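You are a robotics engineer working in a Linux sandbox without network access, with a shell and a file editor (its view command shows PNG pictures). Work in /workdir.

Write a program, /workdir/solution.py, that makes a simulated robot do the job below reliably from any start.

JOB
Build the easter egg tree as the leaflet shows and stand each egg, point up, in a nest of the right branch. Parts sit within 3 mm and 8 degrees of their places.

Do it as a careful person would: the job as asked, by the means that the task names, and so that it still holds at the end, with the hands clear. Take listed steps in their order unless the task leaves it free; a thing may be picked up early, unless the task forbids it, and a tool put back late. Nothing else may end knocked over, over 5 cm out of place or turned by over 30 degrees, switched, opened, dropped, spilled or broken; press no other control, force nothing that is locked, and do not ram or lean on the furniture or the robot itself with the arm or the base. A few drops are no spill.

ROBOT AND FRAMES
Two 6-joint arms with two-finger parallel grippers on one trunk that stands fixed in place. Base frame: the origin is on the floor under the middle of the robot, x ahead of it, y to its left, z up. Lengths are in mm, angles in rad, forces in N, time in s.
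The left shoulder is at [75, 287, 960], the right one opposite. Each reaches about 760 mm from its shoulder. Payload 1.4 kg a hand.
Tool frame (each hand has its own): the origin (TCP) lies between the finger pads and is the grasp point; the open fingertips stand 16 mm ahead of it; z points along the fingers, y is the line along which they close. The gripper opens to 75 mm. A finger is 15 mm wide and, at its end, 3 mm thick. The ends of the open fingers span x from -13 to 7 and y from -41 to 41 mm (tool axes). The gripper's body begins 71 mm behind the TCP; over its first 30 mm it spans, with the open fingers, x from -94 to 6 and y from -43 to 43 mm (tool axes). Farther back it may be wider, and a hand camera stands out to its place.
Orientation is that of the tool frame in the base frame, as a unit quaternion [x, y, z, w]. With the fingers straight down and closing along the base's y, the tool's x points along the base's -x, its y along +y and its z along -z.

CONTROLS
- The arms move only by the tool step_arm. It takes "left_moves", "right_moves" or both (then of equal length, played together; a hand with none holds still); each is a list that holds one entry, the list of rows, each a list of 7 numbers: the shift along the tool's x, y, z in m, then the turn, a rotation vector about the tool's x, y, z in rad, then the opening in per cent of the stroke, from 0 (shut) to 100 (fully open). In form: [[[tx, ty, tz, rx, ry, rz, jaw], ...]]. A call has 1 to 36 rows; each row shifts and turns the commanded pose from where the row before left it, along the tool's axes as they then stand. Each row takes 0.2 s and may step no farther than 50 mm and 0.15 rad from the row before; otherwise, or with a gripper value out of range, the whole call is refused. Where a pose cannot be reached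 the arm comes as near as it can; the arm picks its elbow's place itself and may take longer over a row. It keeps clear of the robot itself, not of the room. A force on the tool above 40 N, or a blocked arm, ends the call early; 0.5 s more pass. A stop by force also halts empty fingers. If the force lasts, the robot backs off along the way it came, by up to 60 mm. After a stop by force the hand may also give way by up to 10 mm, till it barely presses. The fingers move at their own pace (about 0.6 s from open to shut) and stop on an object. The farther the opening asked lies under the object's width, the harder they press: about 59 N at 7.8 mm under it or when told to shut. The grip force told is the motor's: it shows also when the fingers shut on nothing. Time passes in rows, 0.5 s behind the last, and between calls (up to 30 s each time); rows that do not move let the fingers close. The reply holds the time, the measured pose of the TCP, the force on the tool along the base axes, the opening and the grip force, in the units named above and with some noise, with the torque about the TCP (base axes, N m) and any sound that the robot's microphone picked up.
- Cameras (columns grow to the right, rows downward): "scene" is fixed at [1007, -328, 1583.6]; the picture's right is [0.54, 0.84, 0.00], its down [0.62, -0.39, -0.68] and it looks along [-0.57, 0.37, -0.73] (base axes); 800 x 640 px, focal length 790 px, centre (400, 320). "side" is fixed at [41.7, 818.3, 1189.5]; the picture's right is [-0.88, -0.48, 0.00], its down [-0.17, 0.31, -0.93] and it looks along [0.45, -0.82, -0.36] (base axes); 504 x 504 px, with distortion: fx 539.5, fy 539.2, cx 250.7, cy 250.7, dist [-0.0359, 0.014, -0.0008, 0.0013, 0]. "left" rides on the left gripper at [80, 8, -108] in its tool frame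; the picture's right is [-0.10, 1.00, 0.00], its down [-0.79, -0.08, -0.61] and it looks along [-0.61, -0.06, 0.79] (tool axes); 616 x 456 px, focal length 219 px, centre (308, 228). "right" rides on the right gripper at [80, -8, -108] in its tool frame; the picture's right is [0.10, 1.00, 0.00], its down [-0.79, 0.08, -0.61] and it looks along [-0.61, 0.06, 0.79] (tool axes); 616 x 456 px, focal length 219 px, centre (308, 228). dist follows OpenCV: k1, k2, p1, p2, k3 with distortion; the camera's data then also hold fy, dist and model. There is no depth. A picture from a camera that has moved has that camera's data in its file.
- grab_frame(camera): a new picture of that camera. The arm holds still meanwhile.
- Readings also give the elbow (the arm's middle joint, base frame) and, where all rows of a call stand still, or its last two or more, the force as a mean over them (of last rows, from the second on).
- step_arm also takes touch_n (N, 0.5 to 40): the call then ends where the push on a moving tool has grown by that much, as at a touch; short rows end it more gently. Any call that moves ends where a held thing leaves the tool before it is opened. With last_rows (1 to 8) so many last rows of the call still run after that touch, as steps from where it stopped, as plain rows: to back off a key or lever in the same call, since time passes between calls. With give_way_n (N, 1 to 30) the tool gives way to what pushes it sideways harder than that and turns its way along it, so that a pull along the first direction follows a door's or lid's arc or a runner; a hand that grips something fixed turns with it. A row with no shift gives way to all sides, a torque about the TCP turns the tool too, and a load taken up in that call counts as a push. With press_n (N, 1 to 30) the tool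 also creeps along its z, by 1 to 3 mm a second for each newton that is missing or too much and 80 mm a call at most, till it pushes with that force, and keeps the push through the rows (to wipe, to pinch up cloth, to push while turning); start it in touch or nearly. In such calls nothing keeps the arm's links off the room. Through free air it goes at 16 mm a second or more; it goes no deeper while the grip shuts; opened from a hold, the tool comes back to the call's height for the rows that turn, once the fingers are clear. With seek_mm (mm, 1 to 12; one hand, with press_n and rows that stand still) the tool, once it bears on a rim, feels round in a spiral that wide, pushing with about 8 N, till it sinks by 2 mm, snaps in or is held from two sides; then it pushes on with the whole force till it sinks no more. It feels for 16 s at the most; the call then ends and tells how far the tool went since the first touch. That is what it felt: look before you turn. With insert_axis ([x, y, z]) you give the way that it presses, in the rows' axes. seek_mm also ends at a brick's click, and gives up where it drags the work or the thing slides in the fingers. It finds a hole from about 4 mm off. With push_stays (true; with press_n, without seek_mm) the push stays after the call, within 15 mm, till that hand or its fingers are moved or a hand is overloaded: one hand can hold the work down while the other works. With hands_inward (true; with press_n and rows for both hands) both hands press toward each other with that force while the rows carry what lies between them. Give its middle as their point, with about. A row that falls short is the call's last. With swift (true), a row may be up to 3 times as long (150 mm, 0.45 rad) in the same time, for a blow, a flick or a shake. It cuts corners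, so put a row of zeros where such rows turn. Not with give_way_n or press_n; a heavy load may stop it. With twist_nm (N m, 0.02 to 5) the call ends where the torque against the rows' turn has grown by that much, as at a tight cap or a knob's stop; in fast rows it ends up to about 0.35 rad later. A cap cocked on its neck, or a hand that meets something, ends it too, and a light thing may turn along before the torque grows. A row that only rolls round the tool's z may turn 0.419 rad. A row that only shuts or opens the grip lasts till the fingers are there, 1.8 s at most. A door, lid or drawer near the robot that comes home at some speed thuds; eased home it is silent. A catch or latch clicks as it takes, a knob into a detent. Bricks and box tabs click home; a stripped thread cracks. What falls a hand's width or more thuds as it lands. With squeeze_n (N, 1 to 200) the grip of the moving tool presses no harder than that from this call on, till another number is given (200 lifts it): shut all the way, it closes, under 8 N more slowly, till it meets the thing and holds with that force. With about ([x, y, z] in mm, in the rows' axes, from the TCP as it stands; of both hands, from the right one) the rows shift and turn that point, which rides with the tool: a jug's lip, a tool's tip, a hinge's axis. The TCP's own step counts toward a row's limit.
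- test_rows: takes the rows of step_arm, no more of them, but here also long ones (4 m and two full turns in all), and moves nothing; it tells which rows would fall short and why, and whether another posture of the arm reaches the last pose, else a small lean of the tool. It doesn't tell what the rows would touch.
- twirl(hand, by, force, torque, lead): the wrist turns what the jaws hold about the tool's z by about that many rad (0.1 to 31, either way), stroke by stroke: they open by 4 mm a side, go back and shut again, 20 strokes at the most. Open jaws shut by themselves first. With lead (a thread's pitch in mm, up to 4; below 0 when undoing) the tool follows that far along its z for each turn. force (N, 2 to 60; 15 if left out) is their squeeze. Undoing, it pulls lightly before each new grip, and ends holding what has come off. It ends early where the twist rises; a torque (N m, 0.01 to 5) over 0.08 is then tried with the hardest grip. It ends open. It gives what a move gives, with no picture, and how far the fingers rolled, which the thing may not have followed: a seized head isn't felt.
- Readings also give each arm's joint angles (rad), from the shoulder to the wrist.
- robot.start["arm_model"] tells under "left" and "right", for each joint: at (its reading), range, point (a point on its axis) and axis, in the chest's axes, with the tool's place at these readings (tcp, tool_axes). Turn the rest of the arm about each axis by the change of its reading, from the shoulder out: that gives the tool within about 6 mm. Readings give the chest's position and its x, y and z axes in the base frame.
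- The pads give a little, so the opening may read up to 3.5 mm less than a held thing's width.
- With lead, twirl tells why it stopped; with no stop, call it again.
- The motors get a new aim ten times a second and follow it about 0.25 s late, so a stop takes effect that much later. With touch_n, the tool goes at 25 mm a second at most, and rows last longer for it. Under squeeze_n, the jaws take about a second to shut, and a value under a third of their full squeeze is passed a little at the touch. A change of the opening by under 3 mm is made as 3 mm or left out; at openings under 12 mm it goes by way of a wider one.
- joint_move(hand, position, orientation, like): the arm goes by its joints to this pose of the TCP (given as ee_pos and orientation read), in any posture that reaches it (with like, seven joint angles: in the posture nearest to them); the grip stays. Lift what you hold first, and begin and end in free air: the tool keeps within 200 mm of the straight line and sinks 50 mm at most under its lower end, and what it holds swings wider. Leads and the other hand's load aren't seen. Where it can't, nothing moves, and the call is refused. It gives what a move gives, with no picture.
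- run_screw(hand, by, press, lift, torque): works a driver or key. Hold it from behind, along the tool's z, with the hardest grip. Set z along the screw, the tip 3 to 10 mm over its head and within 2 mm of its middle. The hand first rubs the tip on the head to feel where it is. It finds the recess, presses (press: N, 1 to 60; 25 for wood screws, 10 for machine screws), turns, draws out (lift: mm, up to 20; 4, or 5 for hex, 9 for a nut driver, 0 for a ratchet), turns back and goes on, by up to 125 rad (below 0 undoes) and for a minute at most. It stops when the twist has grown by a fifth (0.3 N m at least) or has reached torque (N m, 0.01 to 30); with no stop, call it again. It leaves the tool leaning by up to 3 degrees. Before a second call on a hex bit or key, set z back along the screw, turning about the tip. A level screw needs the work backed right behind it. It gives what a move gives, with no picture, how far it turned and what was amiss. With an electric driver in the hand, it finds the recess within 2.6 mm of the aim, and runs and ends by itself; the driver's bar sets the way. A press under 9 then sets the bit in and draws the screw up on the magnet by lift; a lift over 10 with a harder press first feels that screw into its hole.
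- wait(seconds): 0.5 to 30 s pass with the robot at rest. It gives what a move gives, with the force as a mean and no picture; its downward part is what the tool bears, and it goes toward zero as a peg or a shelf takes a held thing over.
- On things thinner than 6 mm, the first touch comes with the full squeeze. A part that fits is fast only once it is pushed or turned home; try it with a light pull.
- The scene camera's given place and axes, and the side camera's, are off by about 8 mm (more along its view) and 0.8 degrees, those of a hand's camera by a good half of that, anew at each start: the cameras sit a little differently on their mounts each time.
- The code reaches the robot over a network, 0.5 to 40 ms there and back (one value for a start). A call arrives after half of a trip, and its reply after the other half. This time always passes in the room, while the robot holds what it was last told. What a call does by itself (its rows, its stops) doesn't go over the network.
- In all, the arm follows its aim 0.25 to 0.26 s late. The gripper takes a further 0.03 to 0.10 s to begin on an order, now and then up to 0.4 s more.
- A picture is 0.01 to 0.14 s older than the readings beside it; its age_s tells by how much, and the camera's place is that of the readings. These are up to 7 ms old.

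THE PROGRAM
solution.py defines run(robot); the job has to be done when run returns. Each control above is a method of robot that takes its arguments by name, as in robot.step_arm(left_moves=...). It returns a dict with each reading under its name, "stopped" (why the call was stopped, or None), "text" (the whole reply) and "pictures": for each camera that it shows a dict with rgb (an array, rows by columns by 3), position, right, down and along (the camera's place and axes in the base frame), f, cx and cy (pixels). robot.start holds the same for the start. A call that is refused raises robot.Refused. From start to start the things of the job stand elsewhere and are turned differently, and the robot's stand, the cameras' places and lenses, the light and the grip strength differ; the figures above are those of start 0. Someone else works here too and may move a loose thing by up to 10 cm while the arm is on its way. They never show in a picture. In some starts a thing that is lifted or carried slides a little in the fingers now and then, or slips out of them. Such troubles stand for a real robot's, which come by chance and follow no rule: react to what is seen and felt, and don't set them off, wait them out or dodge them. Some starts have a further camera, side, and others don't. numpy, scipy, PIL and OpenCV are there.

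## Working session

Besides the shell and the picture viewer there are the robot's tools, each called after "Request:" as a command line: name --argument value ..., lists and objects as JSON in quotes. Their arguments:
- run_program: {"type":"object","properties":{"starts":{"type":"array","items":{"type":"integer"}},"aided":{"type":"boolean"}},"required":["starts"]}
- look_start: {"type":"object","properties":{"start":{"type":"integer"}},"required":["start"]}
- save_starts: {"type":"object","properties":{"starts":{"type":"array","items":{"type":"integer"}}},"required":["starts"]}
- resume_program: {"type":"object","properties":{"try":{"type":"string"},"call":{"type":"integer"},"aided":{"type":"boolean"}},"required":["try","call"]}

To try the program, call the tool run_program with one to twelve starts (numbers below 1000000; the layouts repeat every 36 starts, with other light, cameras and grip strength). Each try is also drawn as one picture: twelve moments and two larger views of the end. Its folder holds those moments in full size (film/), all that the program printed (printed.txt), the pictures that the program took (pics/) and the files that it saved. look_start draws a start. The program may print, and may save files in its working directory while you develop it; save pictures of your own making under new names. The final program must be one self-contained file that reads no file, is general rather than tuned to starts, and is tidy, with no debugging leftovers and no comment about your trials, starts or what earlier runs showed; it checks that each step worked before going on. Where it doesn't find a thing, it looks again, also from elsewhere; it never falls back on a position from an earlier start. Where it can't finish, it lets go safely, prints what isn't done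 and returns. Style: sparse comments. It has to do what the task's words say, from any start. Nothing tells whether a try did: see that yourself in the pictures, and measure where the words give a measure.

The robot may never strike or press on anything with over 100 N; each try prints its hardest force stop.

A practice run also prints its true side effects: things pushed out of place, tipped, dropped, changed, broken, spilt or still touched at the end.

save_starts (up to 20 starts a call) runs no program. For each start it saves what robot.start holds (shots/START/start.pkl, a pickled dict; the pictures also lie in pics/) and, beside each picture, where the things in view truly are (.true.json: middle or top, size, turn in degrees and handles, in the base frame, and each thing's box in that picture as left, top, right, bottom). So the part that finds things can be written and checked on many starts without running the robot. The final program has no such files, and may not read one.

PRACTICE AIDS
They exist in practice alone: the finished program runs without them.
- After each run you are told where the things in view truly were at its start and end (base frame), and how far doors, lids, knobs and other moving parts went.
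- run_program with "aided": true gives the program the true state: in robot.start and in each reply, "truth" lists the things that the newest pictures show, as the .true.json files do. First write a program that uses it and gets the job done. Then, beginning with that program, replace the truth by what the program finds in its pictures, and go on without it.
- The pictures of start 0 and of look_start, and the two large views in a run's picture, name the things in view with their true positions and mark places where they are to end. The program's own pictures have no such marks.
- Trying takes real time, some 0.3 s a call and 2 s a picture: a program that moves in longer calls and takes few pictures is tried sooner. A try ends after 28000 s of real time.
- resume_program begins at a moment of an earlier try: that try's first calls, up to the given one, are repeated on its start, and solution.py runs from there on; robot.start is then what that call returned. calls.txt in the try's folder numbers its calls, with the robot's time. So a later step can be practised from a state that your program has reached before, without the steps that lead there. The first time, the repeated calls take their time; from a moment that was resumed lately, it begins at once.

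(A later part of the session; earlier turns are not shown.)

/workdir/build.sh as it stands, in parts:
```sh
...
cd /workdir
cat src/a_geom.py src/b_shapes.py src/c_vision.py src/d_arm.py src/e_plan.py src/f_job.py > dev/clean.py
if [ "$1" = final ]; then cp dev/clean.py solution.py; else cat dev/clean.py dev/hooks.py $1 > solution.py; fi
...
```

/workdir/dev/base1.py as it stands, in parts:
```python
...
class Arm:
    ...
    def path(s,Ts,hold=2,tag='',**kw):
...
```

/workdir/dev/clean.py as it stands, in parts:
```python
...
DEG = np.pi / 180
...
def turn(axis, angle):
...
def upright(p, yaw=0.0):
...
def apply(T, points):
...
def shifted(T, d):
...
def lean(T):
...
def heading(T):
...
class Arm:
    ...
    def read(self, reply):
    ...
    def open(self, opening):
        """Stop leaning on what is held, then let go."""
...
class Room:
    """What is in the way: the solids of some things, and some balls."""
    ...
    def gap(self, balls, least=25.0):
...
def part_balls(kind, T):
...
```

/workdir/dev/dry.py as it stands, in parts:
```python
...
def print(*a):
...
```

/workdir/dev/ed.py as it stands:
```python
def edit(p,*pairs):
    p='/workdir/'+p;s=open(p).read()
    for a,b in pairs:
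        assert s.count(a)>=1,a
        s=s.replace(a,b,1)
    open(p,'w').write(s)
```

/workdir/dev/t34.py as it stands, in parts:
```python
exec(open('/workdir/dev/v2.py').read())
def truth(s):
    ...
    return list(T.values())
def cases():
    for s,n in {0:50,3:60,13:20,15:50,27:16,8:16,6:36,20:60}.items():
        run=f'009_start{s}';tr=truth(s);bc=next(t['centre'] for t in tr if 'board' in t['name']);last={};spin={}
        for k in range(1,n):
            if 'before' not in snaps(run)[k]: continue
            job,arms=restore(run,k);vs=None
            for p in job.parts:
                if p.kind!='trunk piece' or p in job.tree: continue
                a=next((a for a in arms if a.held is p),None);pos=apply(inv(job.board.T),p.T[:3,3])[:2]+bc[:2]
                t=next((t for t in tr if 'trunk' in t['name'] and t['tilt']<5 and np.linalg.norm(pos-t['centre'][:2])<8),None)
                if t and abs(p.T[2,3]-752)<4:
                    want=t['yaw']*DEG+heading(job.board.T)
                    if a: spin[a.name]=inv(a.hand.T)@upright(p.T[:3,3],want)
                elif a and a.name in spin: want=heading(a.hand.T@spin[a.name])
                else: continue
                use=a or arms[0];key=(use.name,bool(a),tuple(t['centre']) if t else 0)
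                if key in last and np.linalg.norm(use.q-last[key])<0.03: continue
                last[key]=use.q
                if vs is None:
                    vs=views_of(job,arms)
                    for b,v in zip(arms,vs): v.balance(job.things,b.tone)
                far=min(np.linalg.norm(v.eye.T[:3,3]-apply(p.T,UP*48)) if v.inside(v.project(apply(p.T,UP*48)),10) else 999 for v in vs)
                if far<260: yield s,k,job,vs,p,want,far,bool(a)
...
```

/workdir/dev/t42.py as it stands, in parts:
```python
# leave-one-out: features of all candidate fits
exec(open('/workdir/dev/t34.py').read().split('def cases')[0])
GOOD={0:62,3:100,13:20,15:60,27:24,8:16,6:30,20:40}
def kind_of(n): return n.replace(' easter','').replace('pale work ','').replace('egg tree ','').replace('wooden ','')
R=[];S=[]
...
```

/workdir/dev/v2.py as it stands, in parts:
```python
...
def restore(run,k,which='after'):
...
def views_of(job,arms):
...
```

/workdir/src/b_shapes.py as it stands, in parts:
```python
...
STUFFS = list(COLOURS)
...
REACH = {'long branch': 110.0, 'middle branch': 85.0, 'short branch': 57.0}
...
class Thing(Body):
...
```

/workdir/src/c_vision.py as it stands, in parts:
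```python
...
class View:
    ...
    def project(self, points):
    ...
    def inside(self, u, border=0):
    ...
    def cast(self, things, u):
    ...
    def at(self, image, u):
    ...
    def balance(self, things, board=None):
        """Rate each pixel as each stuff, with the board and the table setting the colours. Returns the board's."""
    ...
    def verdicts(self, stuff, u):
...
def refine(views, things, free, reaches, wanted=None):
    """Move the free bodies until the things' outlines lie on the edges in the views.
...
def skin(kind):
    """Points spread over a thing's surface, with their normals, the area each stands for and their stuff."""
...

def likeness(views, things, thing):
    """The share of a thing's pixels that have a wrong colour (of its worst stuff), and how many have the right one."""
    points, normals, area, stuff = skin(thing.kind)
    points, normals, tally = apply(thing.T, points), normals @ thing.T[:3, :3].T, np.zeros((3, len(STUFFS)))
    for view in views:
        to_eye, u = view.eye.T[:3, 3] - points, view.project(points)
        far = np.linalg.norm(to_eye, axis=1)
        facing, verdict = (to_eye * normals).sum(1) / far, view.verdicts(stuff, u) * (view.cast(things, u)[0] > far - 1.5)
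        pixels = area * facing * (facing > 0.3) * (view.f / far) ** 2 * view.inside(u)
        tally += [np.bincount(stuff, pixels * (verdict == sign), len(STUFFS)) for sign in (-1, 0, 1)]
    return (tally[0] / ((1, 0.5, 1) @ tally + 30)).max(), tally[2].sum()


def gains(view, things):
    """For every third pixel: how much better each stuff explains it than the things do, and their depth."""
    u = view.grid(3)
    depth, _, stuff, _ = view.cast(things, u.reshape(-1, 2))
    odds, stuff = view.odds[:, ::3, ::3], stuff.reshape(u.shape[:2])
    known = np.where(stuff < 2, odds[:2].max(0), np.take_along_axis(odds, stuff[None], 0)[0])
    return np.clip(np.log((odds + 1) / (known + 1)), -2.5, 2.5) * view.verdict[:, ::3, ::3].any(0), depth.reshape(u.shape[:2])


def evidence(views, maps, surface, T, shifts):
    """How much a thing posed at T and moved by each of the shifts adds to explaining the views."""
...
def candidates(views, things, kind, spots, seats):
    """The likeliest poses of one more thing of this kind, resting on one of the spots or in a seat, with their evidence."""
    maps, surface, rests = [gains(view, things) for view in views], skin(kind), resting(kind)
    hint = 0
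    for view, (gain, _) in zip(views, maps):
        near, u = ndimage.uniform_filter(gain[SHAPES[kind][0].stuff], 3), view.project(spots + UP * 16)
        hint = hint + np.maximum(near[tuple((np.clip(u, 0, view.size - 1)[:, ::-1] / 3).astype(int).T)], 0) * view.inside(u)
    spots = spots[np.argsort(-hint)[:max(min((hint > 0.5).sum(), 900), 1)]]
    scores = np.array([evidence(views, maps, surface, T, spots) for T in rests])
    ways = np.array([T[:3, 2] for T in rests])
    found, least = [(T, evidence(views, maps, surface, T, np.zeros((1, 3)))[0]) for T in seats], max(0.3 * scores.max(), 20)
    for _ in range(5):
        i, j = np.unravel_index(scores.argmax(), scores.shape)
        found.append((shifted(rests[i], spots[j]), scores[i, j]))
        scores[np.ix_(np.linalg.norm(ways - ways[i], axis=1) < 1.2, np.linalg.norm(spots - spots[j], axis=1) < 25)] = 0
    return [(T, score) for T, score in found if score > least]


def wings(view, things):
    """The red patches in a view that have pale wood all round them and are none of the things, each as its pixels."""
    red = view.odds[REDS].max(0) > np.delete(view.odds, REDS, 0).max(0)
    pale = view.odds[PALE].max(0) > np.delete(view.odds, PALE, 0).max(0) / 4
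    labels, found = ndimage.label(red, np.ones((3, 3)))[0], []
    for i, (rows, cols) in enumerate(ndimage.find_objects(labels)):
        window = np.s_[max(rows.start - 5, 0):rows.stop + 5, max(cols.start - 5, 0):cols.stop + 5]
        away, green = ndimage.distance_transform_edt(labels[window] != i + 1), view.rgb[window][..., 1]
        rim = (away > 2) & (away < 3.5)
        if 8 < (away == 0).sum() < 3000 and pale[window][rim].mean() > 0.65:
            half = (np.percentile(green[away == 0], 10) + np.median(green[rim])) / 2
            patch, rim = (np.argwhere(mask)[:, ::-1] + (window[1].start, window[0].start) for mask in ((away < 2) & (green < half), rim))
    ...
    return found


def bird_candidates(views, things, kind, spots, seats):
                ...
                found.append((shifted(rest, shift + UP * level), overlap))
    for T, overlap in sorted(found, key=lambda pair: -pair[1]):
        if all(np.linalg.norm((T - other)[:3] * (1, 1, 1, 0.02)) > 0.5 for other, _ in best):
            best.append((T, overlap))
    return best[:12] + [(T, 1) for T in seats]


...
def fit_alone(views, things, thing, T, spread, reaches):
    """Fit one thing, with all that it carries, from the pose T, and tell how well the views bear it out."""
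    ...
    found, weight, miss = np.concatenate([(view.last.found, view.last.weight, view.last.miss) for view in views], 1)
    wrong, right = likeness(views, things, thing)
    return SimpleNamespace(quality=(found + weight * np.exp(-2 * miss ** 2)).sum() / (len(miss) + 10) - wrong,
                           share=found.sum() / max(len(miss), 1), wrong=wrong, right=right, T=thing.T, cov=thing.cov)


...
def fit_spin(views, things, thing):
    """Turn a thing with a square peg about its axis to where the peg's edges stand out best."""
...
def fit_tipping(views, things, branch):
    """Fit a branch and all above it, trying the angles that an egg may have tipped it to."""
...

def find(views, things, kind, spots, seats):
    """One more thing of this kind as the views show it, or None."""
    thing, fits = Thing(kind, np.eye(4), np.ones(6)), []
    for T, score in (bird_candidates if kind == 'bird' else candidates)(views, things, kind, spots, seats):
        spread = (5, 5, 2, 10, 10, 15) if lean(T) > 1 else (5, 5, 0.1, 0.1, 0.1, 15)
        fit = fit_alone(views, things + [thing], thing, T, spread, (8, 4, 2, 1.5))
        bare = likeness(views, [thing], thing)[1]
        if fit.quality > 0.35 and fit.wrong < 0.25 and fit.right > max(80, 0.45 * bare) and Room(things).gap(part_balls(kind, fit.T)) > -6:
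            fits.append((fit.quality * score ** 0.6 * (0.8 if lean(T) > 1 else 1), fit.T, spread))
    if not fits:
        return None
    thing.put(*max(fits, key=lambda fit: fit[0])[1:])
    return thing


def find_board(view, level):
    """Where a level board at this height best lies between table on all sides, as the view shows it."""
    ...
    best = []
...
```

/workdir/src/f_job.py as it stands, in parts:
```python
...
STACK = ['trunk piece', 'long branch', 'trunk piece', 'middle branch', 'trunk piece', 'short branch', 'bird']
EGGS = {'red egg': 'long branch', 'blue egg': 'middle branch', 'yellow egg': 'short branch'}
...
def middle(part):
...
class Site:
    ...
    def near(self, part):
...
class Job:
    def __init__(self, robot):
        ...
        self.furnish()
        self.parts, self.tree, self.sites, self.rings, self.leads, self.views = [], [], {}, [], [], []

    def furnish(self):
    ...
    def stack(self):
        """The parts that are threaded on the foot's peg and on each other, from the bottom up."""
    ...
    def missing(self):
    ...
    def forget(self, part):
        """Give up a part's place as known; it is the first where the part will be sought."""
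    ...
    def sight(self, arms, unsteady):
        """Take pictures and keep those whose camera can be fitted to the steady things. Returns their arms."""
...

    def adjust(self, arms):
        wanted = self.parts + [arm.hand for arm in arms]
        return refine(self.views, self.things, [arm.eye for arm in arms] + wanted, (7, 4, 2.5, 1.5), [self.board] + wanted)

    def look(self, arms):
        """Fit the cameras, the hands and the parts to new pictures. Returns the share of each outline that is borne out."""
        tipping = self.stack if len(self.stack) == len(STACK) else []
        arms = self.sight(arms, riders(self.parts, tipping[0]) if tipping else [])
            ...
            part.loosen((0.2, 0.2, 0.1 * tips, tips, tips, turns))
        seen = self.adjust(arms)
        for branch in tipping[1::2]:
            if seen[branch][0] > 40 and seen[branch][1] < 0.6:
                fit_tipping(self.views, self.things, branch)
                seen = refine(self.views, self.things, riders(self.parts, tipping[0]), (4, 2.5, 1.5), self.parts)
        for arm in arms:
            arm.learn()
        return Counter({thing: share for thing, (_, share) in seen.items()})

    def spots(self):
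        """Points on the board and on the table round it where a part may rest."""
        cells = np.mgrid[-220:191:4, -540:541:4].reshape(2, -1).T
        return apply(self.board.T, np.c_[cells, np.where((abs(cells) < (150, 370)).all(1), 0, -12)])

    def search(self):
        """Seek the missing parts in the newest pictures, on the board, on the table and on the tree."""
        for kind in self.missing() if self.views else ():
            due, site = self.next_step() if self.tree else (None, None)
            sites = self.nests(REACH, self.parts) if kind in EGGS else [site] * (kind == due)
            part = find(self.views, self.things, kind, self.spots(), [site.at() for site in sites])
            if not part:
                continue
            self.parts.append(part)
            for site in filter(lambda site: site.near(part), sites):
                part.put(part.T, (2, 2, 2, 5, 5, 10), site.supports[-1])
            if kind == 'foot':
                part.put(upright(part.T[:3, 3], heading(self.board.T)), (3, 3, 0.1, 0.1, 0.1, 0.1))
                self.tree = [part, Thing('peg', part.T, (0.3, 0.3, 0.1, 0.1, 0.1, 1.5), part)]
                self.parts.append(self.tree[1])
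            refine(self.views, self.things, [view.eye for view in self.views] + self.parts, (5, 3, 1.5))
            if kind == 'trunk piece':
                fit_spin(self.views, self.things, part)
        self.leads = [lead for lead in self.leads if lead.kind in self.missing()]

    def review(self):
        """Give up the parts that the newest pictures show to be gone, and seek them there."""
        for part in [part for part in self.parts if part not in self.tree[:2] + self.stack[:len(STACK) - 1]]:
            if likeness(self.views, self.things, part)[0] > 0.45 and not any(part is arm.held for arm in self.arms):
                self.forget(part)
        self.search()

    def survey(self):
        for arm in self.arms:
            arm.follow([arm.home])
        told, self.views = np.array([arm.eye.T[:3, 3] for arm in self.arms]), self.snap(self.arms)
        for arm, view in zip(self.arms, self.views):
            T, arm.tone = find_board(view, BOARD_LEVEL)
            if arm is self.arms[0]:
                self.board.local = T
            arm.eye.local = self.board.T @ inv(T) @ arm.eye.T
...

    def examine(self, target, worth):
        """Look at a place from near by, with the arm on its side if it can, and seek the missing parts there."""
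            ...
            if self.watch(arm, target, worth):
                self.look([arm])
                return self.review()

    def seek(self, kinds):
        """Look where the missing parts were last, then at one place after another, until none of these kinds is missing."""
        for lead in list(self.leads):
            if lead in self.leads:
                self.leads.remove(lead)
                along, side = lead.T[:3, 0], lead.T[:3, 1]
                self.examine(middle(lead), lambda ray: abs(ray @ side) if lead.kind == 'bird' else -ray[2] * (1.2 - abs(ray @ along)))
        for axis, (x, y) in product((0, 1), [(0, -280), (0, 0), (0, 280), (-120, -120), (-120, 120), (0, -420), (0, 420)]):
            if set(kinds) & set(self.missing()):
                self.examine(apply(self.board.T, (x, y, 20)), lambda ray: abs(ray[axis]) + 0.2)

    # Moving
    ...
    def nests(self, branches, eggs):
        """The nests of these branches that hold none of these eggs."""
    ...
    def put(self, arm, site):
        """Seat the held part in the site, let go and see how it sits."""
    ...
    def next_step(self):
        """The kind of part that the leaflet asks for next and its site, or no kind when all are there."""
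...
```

```bash
cd /workdir && export OMP_NUM_THREADS=1; python3 - <<'EOF'
import sys;sys.path.insert(0,'/workdir/dev')
from ed import edit
p='/workdir/src/c_vision.py';s=open(p).read()
i,j=s.index("def likeness(views"),s.index("def gains(view")
s=s[:i]+'''def likeness(views, things, thing):
    """A thing's pixels: the share with a wrong colour (of its worst stuff), the count with the right one, the share in sight."""
    points, normals, area, stuff = skin(thing.kind)
    points, normals, tally, shown = apply(thing.T, points), normals @ thing.T[:3, :3].T, np.zeros((3, len(STUFFS))), 0
    for view in views:
        to_eye, u = view.eye.T[:3, 3] - points, view.project(points)
        far = np.linalg.norm(to_eye, axis=1)
        facing, bare = (to_eye * normals).sum(1) / far, view.cast(things, u)[0] > far - 1.5
        pixels, verdict = area * facing * (facing > 0.3) * (view.f / far) ** 2, view.verdicts(stuff, u) * bare
        tally += [np.bincount(stuff, pixels * view.inside(u) * (verdict == sign), len(STUFFS)) for sign in (-1, 0, 1)]
        shown = max(shown, pixels @ (bare & view.inside(u)) / pixels.sum())
    return SimpleNamespace(wrong=(tally[0] / ((1, 0.5, 1) @ tally + 30)).max(), right=tally[2].sum(), shown=shown)


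'''+s[j:]
i,j=s.index("    ways = np.array([T[:3, 2] for T in rests])"),s.index("def wings(view")
s=s[:i]+'''    ways, least = np.array([T[:3, 2] for T in rests]), max(0.2 * scores.max(), 30)
    found = [T for T in seats if evidence(views, maps, surface, T, np.zeros((1, 3)))[0] > least]
    for standing in (True, False) * 4:
        i, j = np.unravel_index((scores * ((ways[:, 2:] > 0.5) == standing)).argmax(), scores.shape)
        if scores[i, j] > least:
            found.append(shifted(rests[i], spots[j]))
            scores[np.ix_(np.linalg.norm(ways - ways[i], axis=1) < 1, np.linalg.norm(spots - spots[j], axis=1) < 14)] = 0
    return found


'''+s[j:]
i,j=s.index("def find(views"),s.index("def find_board(")
s=s[:i]+'''def find(views, things, kind, spots, seats):
    """The best fit of one more thing of this kind to the views, with the trust that it earns; or None."""
    thing, fits = Thing(kind, np.eye(4), np.ones(6)), []
    for T in (bird_candidates if kind == 'bird' else candidates)(views, things, kind, spots, seats):
        lying = lean(T) > 1
        spread = (5, 5, 2, 10, 10, 15) if lying else (5, 5, 0.1, 0.1, 0.1, 15)
        fit = fit_alone(views, things + [thing], thing, T, spread, (8, 4, 2, 1.5))
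        fit.thing = Thing(kind, fit.T, spread)
        fit.trust = (fit.quality + 0.25 * (kind == 'bird') - 0.1 * lying) * min(fit.shown / 0.7, 1)
        if fit.quality > 0.35 and fit.wrong < 0.3 and fit.right > 60 and Room(things).gap(part_balls(kind, fit.T)) > -6:
            fits.append(fit)
    return max(fits, key=lambda fit: fit.trust * fit.right ** 0.2, default=None)


'''+s[j:]
open(p,'w').write(s)
edit('src/c_vision.py',("resting on one of the spots or in a seat, with their evidence.","resting on one of the spots or in one of the seats."),
("    return best[:12] + [(T, 1) for T in seats]","    return best[:12] + seats"),
("""    for T, overlap in sorted(found, key=lambda pair: -pair[1]):
        if all(np.linalg.norm((T - other)[:3] * (1, 1, 1, 0.02)) > 0.5 for other, _ in best):
            best.append((T, overlap))""","""    for T, _ in sorted(found, key=lambda pair: -pair[1]):
        if all(np.linalg.norm((T - other)[:3] * (1, 1, 1, 0.02)) > 0.5 for other in best):
            best.append(T)"""),
("""    wrong, right = likeness(views, things, thing)
    return SimpleNamespace(quality=(found + weight * np.exp(-2 * miss ** 2)).sum() / (len(miss) + 10) - wrong,
                           share=found.sum() / max(len(miss), 1), wrong=wrong, right=right, T=thing.T, cov=thing.cov)
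""","""    fit = likeness(views, things, thing)
    fit.quality = (found + weight * np.exp(-2 * miss ** 2)).sum() / (len(miss) + 10) - fit.wrong
    fit.share, fit.T, fit.cov = found.sum() / max(len(miss), 1), thing.T, thing.cov
    return fit
"""))
p='/workdir/src/f_job.py';s=open(p).read()
i,j=s.index("    def spots(self):"),s.index("    def survey(self):")
s=s[:i]+'''    def spots(self):
        """Points on the board and on the table round it where a part may rest."""
        cells = np.mgrid[-240:191:4, -560:561:4].reshape(2, -1).T
        spots = apply(self.board.T, np.c_[cells, np.where((abs(cells) < (150, 370)).all(1), 0, -12)])
        return spots[spots[:, 0] > 205]

    def seats(self, kind):
        """The sites on the tree where a lost part of this kind may have come to rest."""
        due, site = self.next_step() if self.tree else (None, None)
        return self.nests(REACH, self.parts) if kind in EGGS else [site] * (kind == due)

    def add(self, part):
        for site in self.seats(part.kind):
            if site.near(part):
                part.put(part.T, (2, 2, 2, 5, 5, 10), site.supports[-1])
        self.parts.append(part)
        if part.kind == 'foot':
            part.put(upright(part.T[:3, 3], heading(self.board.T)), (3, 3, 0.1, 0.1, 0.1, 0.1))
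            self.tree = [part, Thing('peg', part.T, (0.3, 0.3, 0.1, 0.1, 0.1, 1.5), part)]
            self.parts.append(self.tree[1])
        refine(self.views, self.things, [view.eye for view in self.views] + self.parts, (5, 3, 1.5))
        if part.kind == 'trunk piece':
            fit_spin(self.views, self.things, part)

    def search(self, trust=0.85):
        """Seek the missing parts in the newest pictures, the plainest first. What is seen but not trusted becomes a lead."""
        while self.views and self.missing():
            fits = [find(self.views, self.things, kind, self.spots(), [site.at() for site in self.seats(kind)])
                    for kind in dict.fromkeys(self.missing())]
            fits, count = sorted(filter(None, fits), key=lambda fit: -fit.trust), len(self.parts)
            for fit in fits:
                if fit.trust > max(trust, fits[0].trust - 0.3) and Room(self.things).gap(part_balls(fit.thing.kind, fit.T)) > -6:
                    self.add(fit.thing)
            if len(self.parts) == count:
                self.leads += [fit.thing for fit in fits if all(np.linalg.norm(middle(lead) - middle(fit.thing)) > 30 for lead in self.leads)]
                break
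        self.leads = [lead for lead in self.leads if lead.kind in self.missing()]

    def review(self, trust=0.85):
        """Give up the parts that the newest pictures do not bear out, and seek them there."""
        fixed = self.tree[:2] + self.stack[:len(STACK) - 1] + [arm.held for arm in self.arms]
        for part, (count, share) in self.seen.items():
            if part in self.parts and part not in fixed:
                blurred = count > 35 and share < (0.3 if part.kind == 'bird' else 0.4)
                if blurred or share < 0.6 and likeness(self.views, self.things, part).wrong > 0.4:
                    self.forget(part)
        self.search(trust)

'''+s[j:]
open(p,'w').write(s)
edit('src/f_job.py',
("self.leads, self.views = [], [], {}, [], [], []","self.leads, self.views, self.seen = [], [], {}, [], [], [], {}"),
("""    def adjust(self, arms):
        wanted = self.parts + [arm.hand for arm in arms]
        return refine(self.views, self.things, [arm.eye for arm in arms] + wanted, (7, 4, 2.5, 1.5), [self.board] + wanted)

""",""),
("        self.views = []\n","        self.views, self.seen = [], {}\n"),
("""        seen = self.adjust(arms)
        for branch in tipping[1::2]:
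            if seen[branch][0] > 40 and seen[branch][1] < 0.6:
                fit_tipping(self.views, self.things, branch)
                seen = refine(""","""        wanted = self.parts + [arm.hand for arm in arms]
        self.seen = refine(self.views, self.things, [arm.eye for arm in arms] + wanted, (7, 4, 2.5, 1.5), [self.board] + wanted)
        for branch in tipping[1::2]:
            if self.seen[branch][0] > 40 and self.seen[branch][1] < 0.6:
                fit_tipping(self.views, self.things, branch)
                self.seen = refine("""),
("for thing, (_, share) in seen.items()})","for thing, (_, share) in self.seen.items()})"),
("def examine(self, target, worth):","def examine(self, target, worth, trust=0.85):"),
("""                self.look([arm])
                return self.review()""","""                self.look([arm])
                return self.review(trust)"""),
("""        \"\"\"Look where the missing parts were last, then at one place after another, until none of these kinds is missing.\"\"\"
        for lead in list(self.leads):
            if lead in self.leads:
                self.leads.remove(lead)
                along, side = lead.T[:3, 0], lead.T[:3, 1]
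                self.examine(middle(lead), lambda ray: abs(ray @ side) if lead.kind == 'bird' else -ray[2] * (1.2 - abs(ray @ along)))
        for axis, (x, y) in product((0, 1), [(0, -280), (0, 0), (0, 280), (-120, -120), (-120, 120), (0, -420), (0, 420)]):
            if set(kinds) & set(self.missing()):
                self.examine(apply(self.board.T, (x, y, 20)), lambda ray: abs(ray[axis]) + 0.2)
""","""        \"\"\"Follow the leads, and look at one place after another until no part of these kinds is missing.\"\"\"
        tour, followed = list(product((0, 1), [(0, -280), (0, 0), (0, 280), (-120, -120), (-120, 120), (0, -440), (0, 440)])), []
        while tour:
            repeats = [sum(np.linalg.norm(middle(lead) - place) < 40 for place in followed) for lead in self.leads]
            if min(repeats, default=3) < 3:
                lead = self.leads.pop(np.argmin(repeats))
                across = lead.T[:3, 1] if lead.kind == 'bird' else turn(2, min(repeats) * 2.1) @ (0.3, 0, -1)
                followed.append(middle(lead))
                self.examine(middle(lead), lambda ray: abs(ray @ across) ** 2, 0.8 - 0.13 * min(repeats))
            elif set(kinds) & set(self.missing()):
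                axis, (x, y) = tour.pop(0)
                self.examine(apply(self.board.T, (x, y, 20)), lambda ray: abs(ray[axis]) + 0.2)
            else:
                break
        self.leads = []
"""))
EOF
cat > dev/t41.py <<'EOF'
# search from scratch in single views of run 009, compared with the truth
exec(open('/workdir/dev/t34.py').read().split('def cases')[0])
def kind_of(n): return n.replace(' easter','').replace('pale work ','').replace('egg tree ','').replace('wooden ','')
GOOD={0:62,3:100,13:20,15:60,27:24,8:16,6:30,20:36}
tot=Counter();_add=Job.add;_find=find;TR={}
def find(*a):
    f=_find(*a)
    if f: TR[f.thing]=f
    return f
for s in map(int,sys.argv[1:]):
    run=f'009_start{s}';last={};tr=truth(s);bc=np.array(next(t['centre'] for t in tr if 'board' in t['name']));bc[2]=752
    for k in range(0,GOOD[s]):
        job,arms=restore(run,k);new=[a for a in arms if a.name not in last or np.linalg.norm(a.q-last[a.name])>0.8]
        if not new or any(a.held for a in job.arms) or k>2 and k%2: continue
        for a in arms: last[a.name]=a.q
        job.views=views_of(job,arms)
        for a,v in zip(arms,job.views): v.balance(job.things,a.tone)
        if k==0: job.tree=[]
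        job.parts=list(job.tree);old=list(job.parts);t=time.process_time();job.search();t=time.process_time()-t
        out=[]
        for p in job.parts:
            if p in old or p.kind=='peg' or p.parent: continue
            d=min(np.linalg.norm(apply(job.board.T,t['centre']-bc)[:2]-middle(p)[:2])+100*((t['tilt']>5)!=(lean(p.T)>.3)) for t in tr if kind_of(t['name'])==p.kind)
            f=TR[p]
            if d>(9 if lean(p.T)>1 else 5): out.append('FALSE %s %.0f lean %.0f trust %.2f shown %.2f'%(p.kind,d,lean(p.T)/DEG,f.trust,f.shown));tot['false']+=1
            else: tot['ok']+=1
        if k==0: out+=['missing',job.missing(),'leads',[(l.kind,round(TR[l].trust,2)) for l in job.leads]]
        if out: print(s,k,'%.0fs'%t,*out,flush=True)
print(tot)
EOF
(timeout 570 python3 dev/t41.py 0 3 13 15 > /tmp/a.txt 2>&1 & timeout 570 python3 dev/t41.py 27 8 6 20 > /tmp/b.txt 2>&1; wait); cat /tmp/a.txt /tmp/b.txt | sed 's/np.float64//g' | cut -c1-260
```

```text
0 0 17s missing ['bird'] leads []
0 1 11s FALSE middle branch 83 lean 0 trust 1.02 shown 0.90 FALSE red egg 7 lean 0 trust 0.94 shown 1.00
0 22 5s FALSE red egg 111 lean 83 trust 0.92 shown 0.67
3 0 15s missing ['red egg'] leads [('red egg', (0.42))]
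3 20 4s FALSE long branch 83 lean 0 trust 1.32 shown 0.70
3 34 6s FALSE trunk piece 122 lean 85 trust 0.85 shown 0.80
3 90 4s FALSE trunk piece 225 lean 0 trust 1.16 shown 0.95 FALSE red egg 5 lean 0 trust 0.87 shown 0.96
13 0 16s missing ['bird'] leads []
13 2 4s FALSE middle branch 84 lean 0 trust 1.22 shown 0.69
15 0 13s missing ['bird'] leads []
15 1 7s FALSE trunk piece 12 lean 0 trust 0.86 shown 0.75
15 2 10s FALSE blue egg 109 lean 78 trust 1.22 shown 1.00
Counter({'ok': 158, 'false': 10})
27 0 15s missing ['bird'] leads []
27 16 6s FALSE long branch 84 lean 0 trust 1.40 shown 0.77
8 0 16s FALSE foot 5 lean 0 trust 1.25 shown 1.00 missing ['yellow egg', 'bird'] leads [('yellow egg', (0.66))]
6 0 18s FALSE foot 5 lean 0 trust 1.11 shown 0.99 missing ['red egg', 'red egg'] leads [('red egg', (0.81))]
6 1 5s FALSE yellow egg 6 lean 0 trust 0.99 shown 0.91
20 0 15s FALSE foot 6 lean 0 trust 1.35 shown 1.00 missing ['red egg'] leads []
20 1 10s FALSE red egg 5 lean 0 trust 1.22 shown 0.85 FALSE yellow egg 108 lean 80 trust 1.12 shown 1.00 FALSE middle branch 9 lean 0 trust 0.87 shown 0.81
Counter({'ok': 90, 'false': 8})
```

```bash
cd /workdir && ls && wc -l src/*.py && cat build.sh && cat dev/hooks.py
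```

```text
__pycache__
build.sh
dev
pics
runs
shots
solution.py
src
src_v1
src_v2
start0
   80 src/a_geom.py
  172 src/b_shapes.py
  438 src/c_vision.py
  234 src/d_arm.py
  171 src/e_plan.py
  627 src/f_job.py
 1722 total
#!/bin/bash
cd /workdir
cat src/a_geom.py src/b_shapes.py src/c_vision.py src/d_arm.py src/e_plan.py src/f_job.py > dev/clean.py
if [ "$1" = final ]; then cp dev/clean.py solution.py; else cat dev/clean.py dev/hooks.py $1 > solution.py; fi
python3 -m py_compile solution.py && wc -l dev/clean.py


# ---------------- dev hooks
import pickle as _pk, time as _tm, traceback as _tb
_LOG = open('log.txt', 'w'); _SN = []; _J = [None]; _N = [0, 0]
np.set_printoptions(precision=1, suppress=True, linewidth=220)
def dbg(*a):
    print('[%d %.0fs]' % (_N[0], _T[0]), *a, file=_LOG, flush=True)
_T = [0.0]; _TRUTH = [None]
class _Rob:
    def __init__(s, r): s.r = r; s.start = r.start; s.Refused = r.Refused
    def __getattr__(s, n):
        f = getattr(s.r, n)
        def g(**k):
            _N[0] += 1
            out = f(**k)
            _T[0] = out.get('time', _T[0])
            if n == 'grab_frame': _N[1] += 1; _TRUTH[0] = out.get('truth')
            if out.get('stopped') or 'sound' in out.get('text', '').lower(): dbg('REPLY', n, out.get('stopped'), [l for l in out['text'].split('\n') if 'sound' in l.lower()])
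            return out
        return g
def _state(job):
    bodies = [job.board] + job.parts + [a.hand for a in job.arms] + [a.eye for a in job.arms]
    return dict(bodies=[(getattr(b, 'kind', 'eye'), b.local.copy(), b.cov.copy(), bodies.index(b.parent) if b.parent in bodies else None) for b in bodies],
                tree=[bodies.index(p) for p in job.tree], sites={bodies.index(p): (bodies.index(x.base), x.local, x.depth, x.ways) for p, x in job.sites.items() if p in bodies and x.base in bodies}, rings=list(job.rings), call=_N[0], pic=_N[1],
                arms=[{k: (v.copy() if hasattr(v, 'copy') else v) for k, v in vars(a).items() if k not in ('robot', 'eye', 'hand', 'held')} | dict(held=bodies.index(a.held) if a.held in bodies else None, reply={k: v for k, v in a.reply.items() if k not in ('pictures', 'arm_model', 'truth')}) for a in job.arms])
def _wrap(cls, name, after=None, before=None):
    f = getattr(cls, name)
    def g(s, *a, **k):
        t = _tm.process_time(); b = before(s, *a, **k) if before else None
        out = f(s, *a, **k)
        if after: after(s, out, b, _tm.process_time() - t, *a, **k)
        return out
    setattr(cls, name, g)
def _pp(T): return '%s lean %.1f hd %.1f' % (T[:3, 3], lean(T) / DEG, heading(T) / DEG)
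def _short(k): return ''.join(w[0] for w in k.split()) if ' ' in k else k[:2]
_SEEN = [None]; _refine = refine
def refine(*a):
    _SEEN[0] = _refine(*a); return _SEEN[0]
_fw = fit_widely
def fit_widely(views, things, thing, *a):
    T = thing.T; s = _fw(views, things, thing, *a); d = twist(inv(T) @ thing.T)
    dbg('  wide', thing.kind, 'share %.2f' % s, d[:3], d[3:] / DEG); return s
def _look_b(s, arms):
    _SN.append(dict(before=_state(s), arms=[a.name for a in arms])); return [a.eye.T for a in arms], [a.held.local if a.held else None for a in arms]
def _look_a(s, seen, b, t, arms):
    _SN[-1]['after'] = _state(s)
    d = [twist(inv(e) @ a.eye.T) for e, a in zip(b[0], arms)]
    hd = ['held %s %s' % (twist(inv(h) @ a.held.local)[:3], twist(inv(h) @ a.held.local)[3:] / DEG) for h, a in zip(b[1], arms) if h is not None and a.held]
    seen = _SEEN[0]
    dbg('look#%d' % (len(_SN) - 1), *['%s %.1fmm %.1fdeg' % (a.name[0], np.linalg.norm(x[:3]), np.linalg.norm(x[3:]) / DEG) for a, x in zip(arms, d)], *hd,
        ' '.join('%s:%d/%.0f' % (_short(k.kind), v[0], v[1] * 100) for k, v in seen.items() if v[0] > 15 and (v[1] < 0.6 or k.parent in [a.eye for a in arms] and k.kind != 'hand')), '%.1fs' % t)
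_wrap(Job, 'look', _look_a, _look_b)
def _search_a(s, out, b, t, *a):
    dbg('search %.1fs' % t, 'missing', s.missing(), '; '.join('%s %s' % (_short(p.kind), _pp(inv(s.board.T) @ p.T)) for p in s.parts if p not in b))
_wrap(Job, 'search', _search_a, lambda s, *a: list(s.parts))
_wrap(Job, 'survey', lambda s, *a: (dbg('board', _pp(s.board.T), 'hands', [twist(a.mount @ a.hand.local)[:3] for a in s.arms]), _SN.append(dict(after=_state(s), arms=['left', 'right']))))
def _plan_a(s, m, b, t, part, site):
    dbg('plan %.1fs' % t, part.kind, _pp(part.T), 'cost %.1f' % m.cost, *([m.arm.name, 'to', m.site.base.kind, m.end[:3, 3], 'tilt %.0f roll %.0f' % (np.arcsin(m.grasp.T[2, 0]) / DEG, m.grasp.roll / DEG)] if np.isfinite(m.cost) else []))
_wrap(Job, 'plan', _plan_a)
_wrap(Job, 'entry_miss', lambda s, o, b, t, arm, tip: dbg('  miss %.2f h %.1f' % o[:2], np.round((arm.held.T[:3, 3] - o[2] * o[1] - tip[:3, 3])[:2], 2).tolist()) if _tb.extract_stack()[-3].line.startswith(('if self.entry',)) else None)
def _force(a): return np.array(a.reply[a.name + '_contact_force'])
_wrap(Arm, 'line', lambda s, o, b, t, T, *a, **k: dbg('  line', s.name[0], 'err', (s.hand.T - T)[:3, 3], 'F', _force(s)))
_wrap(Arm, 'hit', lambda s, o, b, t, T, *a, **k: dbg('  hit', s.name[0], 'err', (s.hand.T - T)[:3, 3]))
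_wrap(Arm, 'dip', lambda s, o, b, t, *a: dbg('  dip', s.name[0], 'moved', (s.hand.T - b)[:3, 3], 'F', _force(s)), lambda s, *a: s.hand.T)
_wrap(Arm, 'grip', lambda s, o, b, t, *a: dbg('  grip', s.name[0], a, s.opening, s.reply[s.name + '_gripper_force']))
_wrap(Job, 'watch', lambda s, o, b, t, arm, target, *a, **k: dbg('watch %.1fs' % t, arm.name, o, 'eye-target', arm.eye.T[:3, 3] - target))
_wrap(Job, 'travel', lambda s, o, b, t, arm, q, *a, **k: dbg('travel %.1fs' % t, arm.name, 'err', (arm.tool(arm.q) - arm.tool(q))[:3, 3]))
_wrap(Job, 'forget', None, lambda s, p: dbg('FORGET', p.kind, _pp(p.T)))
_wrap(Job, 'put', lambda s, o, b, t, arm, site: dbg('PUT', b.kind, 'on', site.base.kind, _pp(inv(site.at()) @ b.T), 'holds', site.holds(b), '| tree leans', np.array([lean(p.T) / DEG for p in s.tree[2:]])), lambda s, arm, site: arm.held)
_wrap(Job, '__init__', lambda s, *a: _J.__setitem__(0, s))
_print = print
def print(*a, **k):
    if 'file' not in k: dbg('>>', *a)
    _print(*a, **k)
_run = run
def run(robot):
    try:
        _run(_Rob(robot))
    except Exception:
        dbg(_tb.format_exc()); _print('CRASH', _tb.format_exc()[-300:])
    finally:
        if _J[0]: _SN.append(dict(after=_state(_J[0]), arms=[]))
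        _pk.dump(_SN, open('snaps.pkl', 'wb'))
```

```bash
cd /workdir && cat src/a_geom.py src/b_shapes.py
```

```text
from collections import Counter
from functools import cache
from itertools import product, takewhile
from types import SimpleNamespace

import cv2
import numpy as np
from scipy import ndimage
from scipy.linalg import block_diag
from scipy.spatial import ConvexHull
from scipy.spatial.distance import cdist
from scipy.spatial.transform import Rotation

DEG = np.pi / 180
UP = np.array([0.0, 0.0, 1.0])


# ---------------------------------------------------------------- poses

def turn(axis, angle):
    c, s = np.cos(angle), np.sin(angle)
    i, j = (axis + 1) % 3, (axis + 2) % 3
    R = np.eye(3)
    R[i, i] = R[j, j] = c
    R[j, i], R[i, j] = s, -s
    return R


def pose(p=(0, 0, 0), R=np.eye(3)):
    T = np.eye(4)
    T[:3, :3], T[:3, 3] = R, p
    return T


def upright(p, yaw=0.0):
    return pose(p, turn(2, yaw))


def inv(T):
    return pose(-T[:3, :3].T @ T[:3, 3], T[:3, :3].T)


def apply(T, points):
    return np.asarray(points) @ T[:3, :3].T + T[:3, 3]


def rotvec(R):
    return Rotation.from_matrix(R).as_rotvec()


def screw(d):
    return pose(d[:3], Rotation.from_rotvec(d[3:]).as_matrix())


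def twist(T):
    return np.r_[T[:3, 3], rotvec(T[:3, :3])]


def shifted(T, d):
    return pose(T[:3, 3] + d, T[:3, :3])


def lean(T):
    return np.arccos(np.clip(T[2, 2], -1, 1))


def heading(T):
    return np.arctan2(T[1, 0] - T[0, 1], T[0, 0] + T[1, 1])


def wrap(angle, period=2 * np.pi):
    return (angle + period / 2) % period - period / 2


def unit(v):
    return v / np.maximum(np.linalg.norm(v, axis=-1, keepdims=True), 1e-9)


def skew(v):
    return np.array([[0, -v[2], v[1]], [v[2], 0, -v[0]], [-v[1], v[0], 0]])


# ---------------------------------------------------------------- shapes (mm)

class Solid:
    """A convex piece of one stuff. Only its edges within the heights `span` are looked for in pictures."""

    def __init__(self, points, stuff, span=(-np.inf, np.inf)):
        points = np.asarray(points, float)
        hull = ConvexHull(points)
        self.planes, face = np.unique(hull.equations.round(4), axis=0, return_inverse=True)
        i, k = np.nonzero((hull.neighbors > np.arange(len(face))[:, None]) & (face[hull.neighbors] != face[:, None]))
        self.ends = points[np.c_[hull.simplices[i, (k + 1) % 3], hull.simplices[i, (k + 2) % 3]]]
        self.faces = np.c_[face[i], face[hull.neighbors[i, k]]]
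        self.sharp = self.planes[self.faces, :3].prod(1).sum(1) < 0.5
        self.triangles, self.normals = points[hull.simplices], hull.equations[:, :3]
        self.points, self.stuff, self.span = points[hull.vertices], STUFFS.index(stuff), span
        self.centre = (points.min(0) + points.max(0)) / 2
        self.radius = np.linalg.norm(points - self.centre, axis=1).max()

    def distance(self, points):
        return (points @ self.planes[:, :3].T + self.planes[:, 3]).max(1)


def box(x, y, z):
    return [(a, b, c) for a in x for b in y for c in z]


def lathe(profile, x=0.0, n=28):
    a = np.arange(n) * 2 * np.pi / n
    return np.concatenate([np.c_[x + r * np.cos(a), r * np.sin(a), np.full(n, z)] for r, z in profile])


def slab(outline, half):
    return [(x, y, z) for x, z in outline for y in (-half, half)]


def peg(z0, z1):
    return Solid(box((-6.1, 6.1), (-6.1, 6.1), (z0, z1)), 'trunk')


def board_shape():
    rim = ((2.3, 0), (0.7, -0.7), (0, -2.3), (0, -9.5), (0.9, -11.3))
    return [Solid([p for cut, z in rim for p in box((cut - 149.8, 149.8 - cut), (cut - 370, 370 - cut), (z,))], 'board')]


def foot_shape():
    return [Solid(lathe([(60.8, 7.3), (59.5, 15.5), (29.3, FOOT_TOP)], n=48), 'foot'), Solid(lathe([(67, 0), (67, 6.8)]), 'board', UNSEEN)]


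def branch_shape(reach):
    bar = [box(side * np.array(x), side * np.array(y), (0, BAR_TOP - 0.2))
           for side in (-1, 1) for x, y in (((7, reach - 21), (-12.3, 12.3)), ((-7, 7), (7, 12.3)))]
    return [Solid(points, 'branch') for points in bar] + [
        Solid(lathe([(22.2, 0.6), (22.9, 6), (22.9, NEST_TOP)], x), 'nest') for x in (-reach, reach)]


def egg_shape(stuff):
    a = np.linspace(0.2, np.pi - 0.2, 13)
    width = 20.85 * np.sin(a) * (1 + 0.14 * np.cos(a) + 0.05 * np.cos(a) ** 2)
    return [Solid(lathe(zip(width, 27.4 - 28 * np.cos(a)), n=20), stuff, (10, 99))]


def bird_shape():
    tail = [(-24.5, 56.5), (-28.7, 50), (-19.5, 32), (-11, 42)]
    belly = [(-19.5, 32), (-10, 25), (0.8, 22.7), (10.5, 23.7), (21, 33), (5, 43.3), (-11, 42)]
    head = [(21, 33), (22.7, 47), (22, 54.5), (17, 59.7), (9.5, 54.5), (5, 43.3)]
    beak = [(22.7, 47), (28, 51.5), (22, 54.5)]
    return [Solid(slab(WING, 7.4), 'red'), Solid(lathe([(13.5, 0), (13.5, 21.8), (11.5, 24.3)]), 'bird')] + [
        Solid(slab(outline, 7.2), 'bird') for outline in (tail, belly, head, beak)]


def hand_shape(opening):
    solids = [Solid(box((-94, 6), (-46, 46), (-101, -68)), 'grip', UNSEEN),
              Solid(lathe([(33, -101), (33, -200)], -44, 8), 'grip', UNSEEN),
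              Solid(box((-20, 92), (-20, 20), (-140, -103)), 'grip', UNSEEN)]
    for side in (-1, 1):
        rings = [box((back, 6.5), side * (opening / 2 + np.array([-0.4, thick])), (z,)) for z, back, thick in
                 ((14, -5.5, 2.2), (-11, -24.3, 6.4), (-37, -43, 16.7), (-58, -92, 24), (-80, -94, 24))]
        solids += [Solid(a + b, 'grip', (-28, 20)) for a, b in zip(rings, rings[1:])]
    return solids


# Log colour beside that of the board (red over green, green over blue, brightness): the path that shade and gloss
# take each stuff along, and the spread about it. The grip stands for all that is grey.
COLOURS = {
    'table': ([(-0.30, -0.08, -0.55), (-0.30, -0.12, -0.27), (-0.27, -0.14, -0.1)], (0.032, 0.034, 0.2)),
    'board': ([(0.03, 0.05, -0.25), (0, 0, 0), (-0.04, -0.05, 0.15)], (0.018, 0.024, 0.16)),
    'trunk': ([(0.29, 0.22, -1.12), (0.18, 0, -0.75)], (0.033, 0.045, 0.3)),
    'foot': ([(0.53, 0.19, -1.2), (0.31, -0.06, -0.8), (0.03, -0.21, -0.2)], (0.06, 0.045, 0.22)),
    'branch': ([(-0.25, 0.05, -0.2), (-0.5, 0.15, -0.8), (-0.47, 0.22, -1.2)], (0.08, 0.065, 0.22)),
    'nest': ([(0.04, 0.3, -0.15), (0.14, 0.46, -1.0)], (0.028, 0.07, 0.24)),
    'red': ([(0.5, 0, -0.8), (1.03, -0.09, -1.0), (0.2, -0.21, -0.1)], (0.11, 0.08, 0.24)),
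    'blue': ([(-0.13, -0.38, -0.5), (-0.28, -0.63, -0.66), (-0.55, -0.85, -0.72)], (0.055, 0.045, 0.33)),
    'yellow': ([(0.04, 0.3, 0), (0.13, 0.7, -0.5), (0.14, 1.2, -0.55)], (0.04, 0.14, 0.28)),
    'bird': ([(0.08, 0.14, -0.7), (-0.06, -0.05, 0.1)], (0.022, 0.032, 0.24)),
    'grip': ([(-0.03, -0.12, -1.3), (-0.14, -0.28, -0.9), (-0.09, -0.23, 0.2)], (0.04, 0.05, 0.45)),
}
STUFFS = list(COLOURS)
PALE, REDS, GREENS, OCHRES = ([STUFFS.index(stuff) for stuff in kin.split()]
                              for kin in ('board bird', 'red foot trunk', 'table branch', 'nest yellow trunk'))
UNSEEN = (0, 0)
FOOT_TOP, TRUNK_TOP, BAR_TOP, NEST_TOP = 26.0, 34.0, 12.0, 17.3
WING = [(-14.6, 38.7), (8.2, 33.5), (-3.1, 27.1)]
REACH = {'long branch': 110.0, 'middle branch': 85.0, 'short branch': 57.0}
PEGS = {'peg': (FOOT_TOP, 42.0), 'trunk piece': (TRUNK_TOP, 62.0)}
SHAPES = {
    'board': board_shape(),
    'foot': foot_shape(),
    'peg': [peg(FOOT_TOP + 1.2, 42)],
    'trunk piece': [Solid(lathe([(13.55, 0), (13.55, TRUNK_TOP)]), 'trunk'), peg(TRUNK_TOP, 62)],
    'bird': bird_shape(),
    **{kind: branch_shape(reach) for kind, reach in REACH.items()},
    **{stuff + ' egg': egg_shape(stuff) for stuff in ('red', 'blue', 'yellow')},
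}


class Body:
    """A pose on a parent (None: the room), with its covariance in the body's own axes."""

    def __init__(self, T, spread=(1, 1, 1, 1, 1, 1), parent=None):
        self.put(T, spread, parent)

    @property
    def T(self):
        return self.parent.T @ self.local if self.parent else self.local

    def put(self, T, spread, parent=None):
        self.parent, self.local, self.cov = parent, inv(parent.T) @ T if parent else T, np.zeros((6, 6))
        self.loosen(spread)

    def loosen(self, spread):
        """Add doubt: mm along and degrees about the base axes."""
        R = np.kron(np.eye(2), self.T[:3, :3])
        self.cov = self.cov + R.T @ np.diag((np.array(spread) * np.repeat([1, DEG], 3)) ** 2) @ R

    def chain(self):
        return [self] + (self.parent.chain() if self.parent else [])

    def levelled(self):
        """The pose that it would have if neither it nor anything under it leaned."""
        T = upright(self.local[:3, 3], heading(self.local))
        return self.parent.levelled() @ T if self.parent else T


class Thing(Body):
    def __init__(self, kind, T, spread, parent=None):
        super().__init__(T, spread, parent)
        self.kind, self.solids = kind, SHAPES.get(kind)


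def cast(things, eye, rays):
    """Where rays from the eye first meet the things: depth, index of the thing, stuff and surface normal."""
    n = len(rays)
    depth, owner, stuff, normal = np.full(n, 1e4), np.full(n, -1), np.zeros(n, int), np.zeros((n, 3))
    for index, thing in enumerate(things):
        T = thing.T
        origin, local = apply(inv(T), eye), rays @ T[:3, :3]
        for solid in thing.solids:
            to = solid.centre - origin
            near = np.flatnonzero(to @ to - np.maximum(local @ to, 0) ** 2 < solid.radius ** 2)
            if not len(near):
                continue
            slope = local[near] @ solid.planes[:, :3].T
            t = -(solid.planes[:, :3] @ origin + solid.planes[:, 3]) / np.where(slope == 0, 1e-12, slope)
            enter = np.where(slope < 0, t, -np.inf)
            first = enter.max(1)
            hit = (first < np.where(slope < 0, np.inf, t).min(1)) & (first > 20) & (first < depth[near])
            k = near[hit]
            depth[k], owner[k], stuff[k] = first[hit], index, solid.stuff
            normal[k] = solid.planes[enter[hit].argmax(1), :3] @ T[:3, :3].T
    return depth, owner, stuff, normal
```

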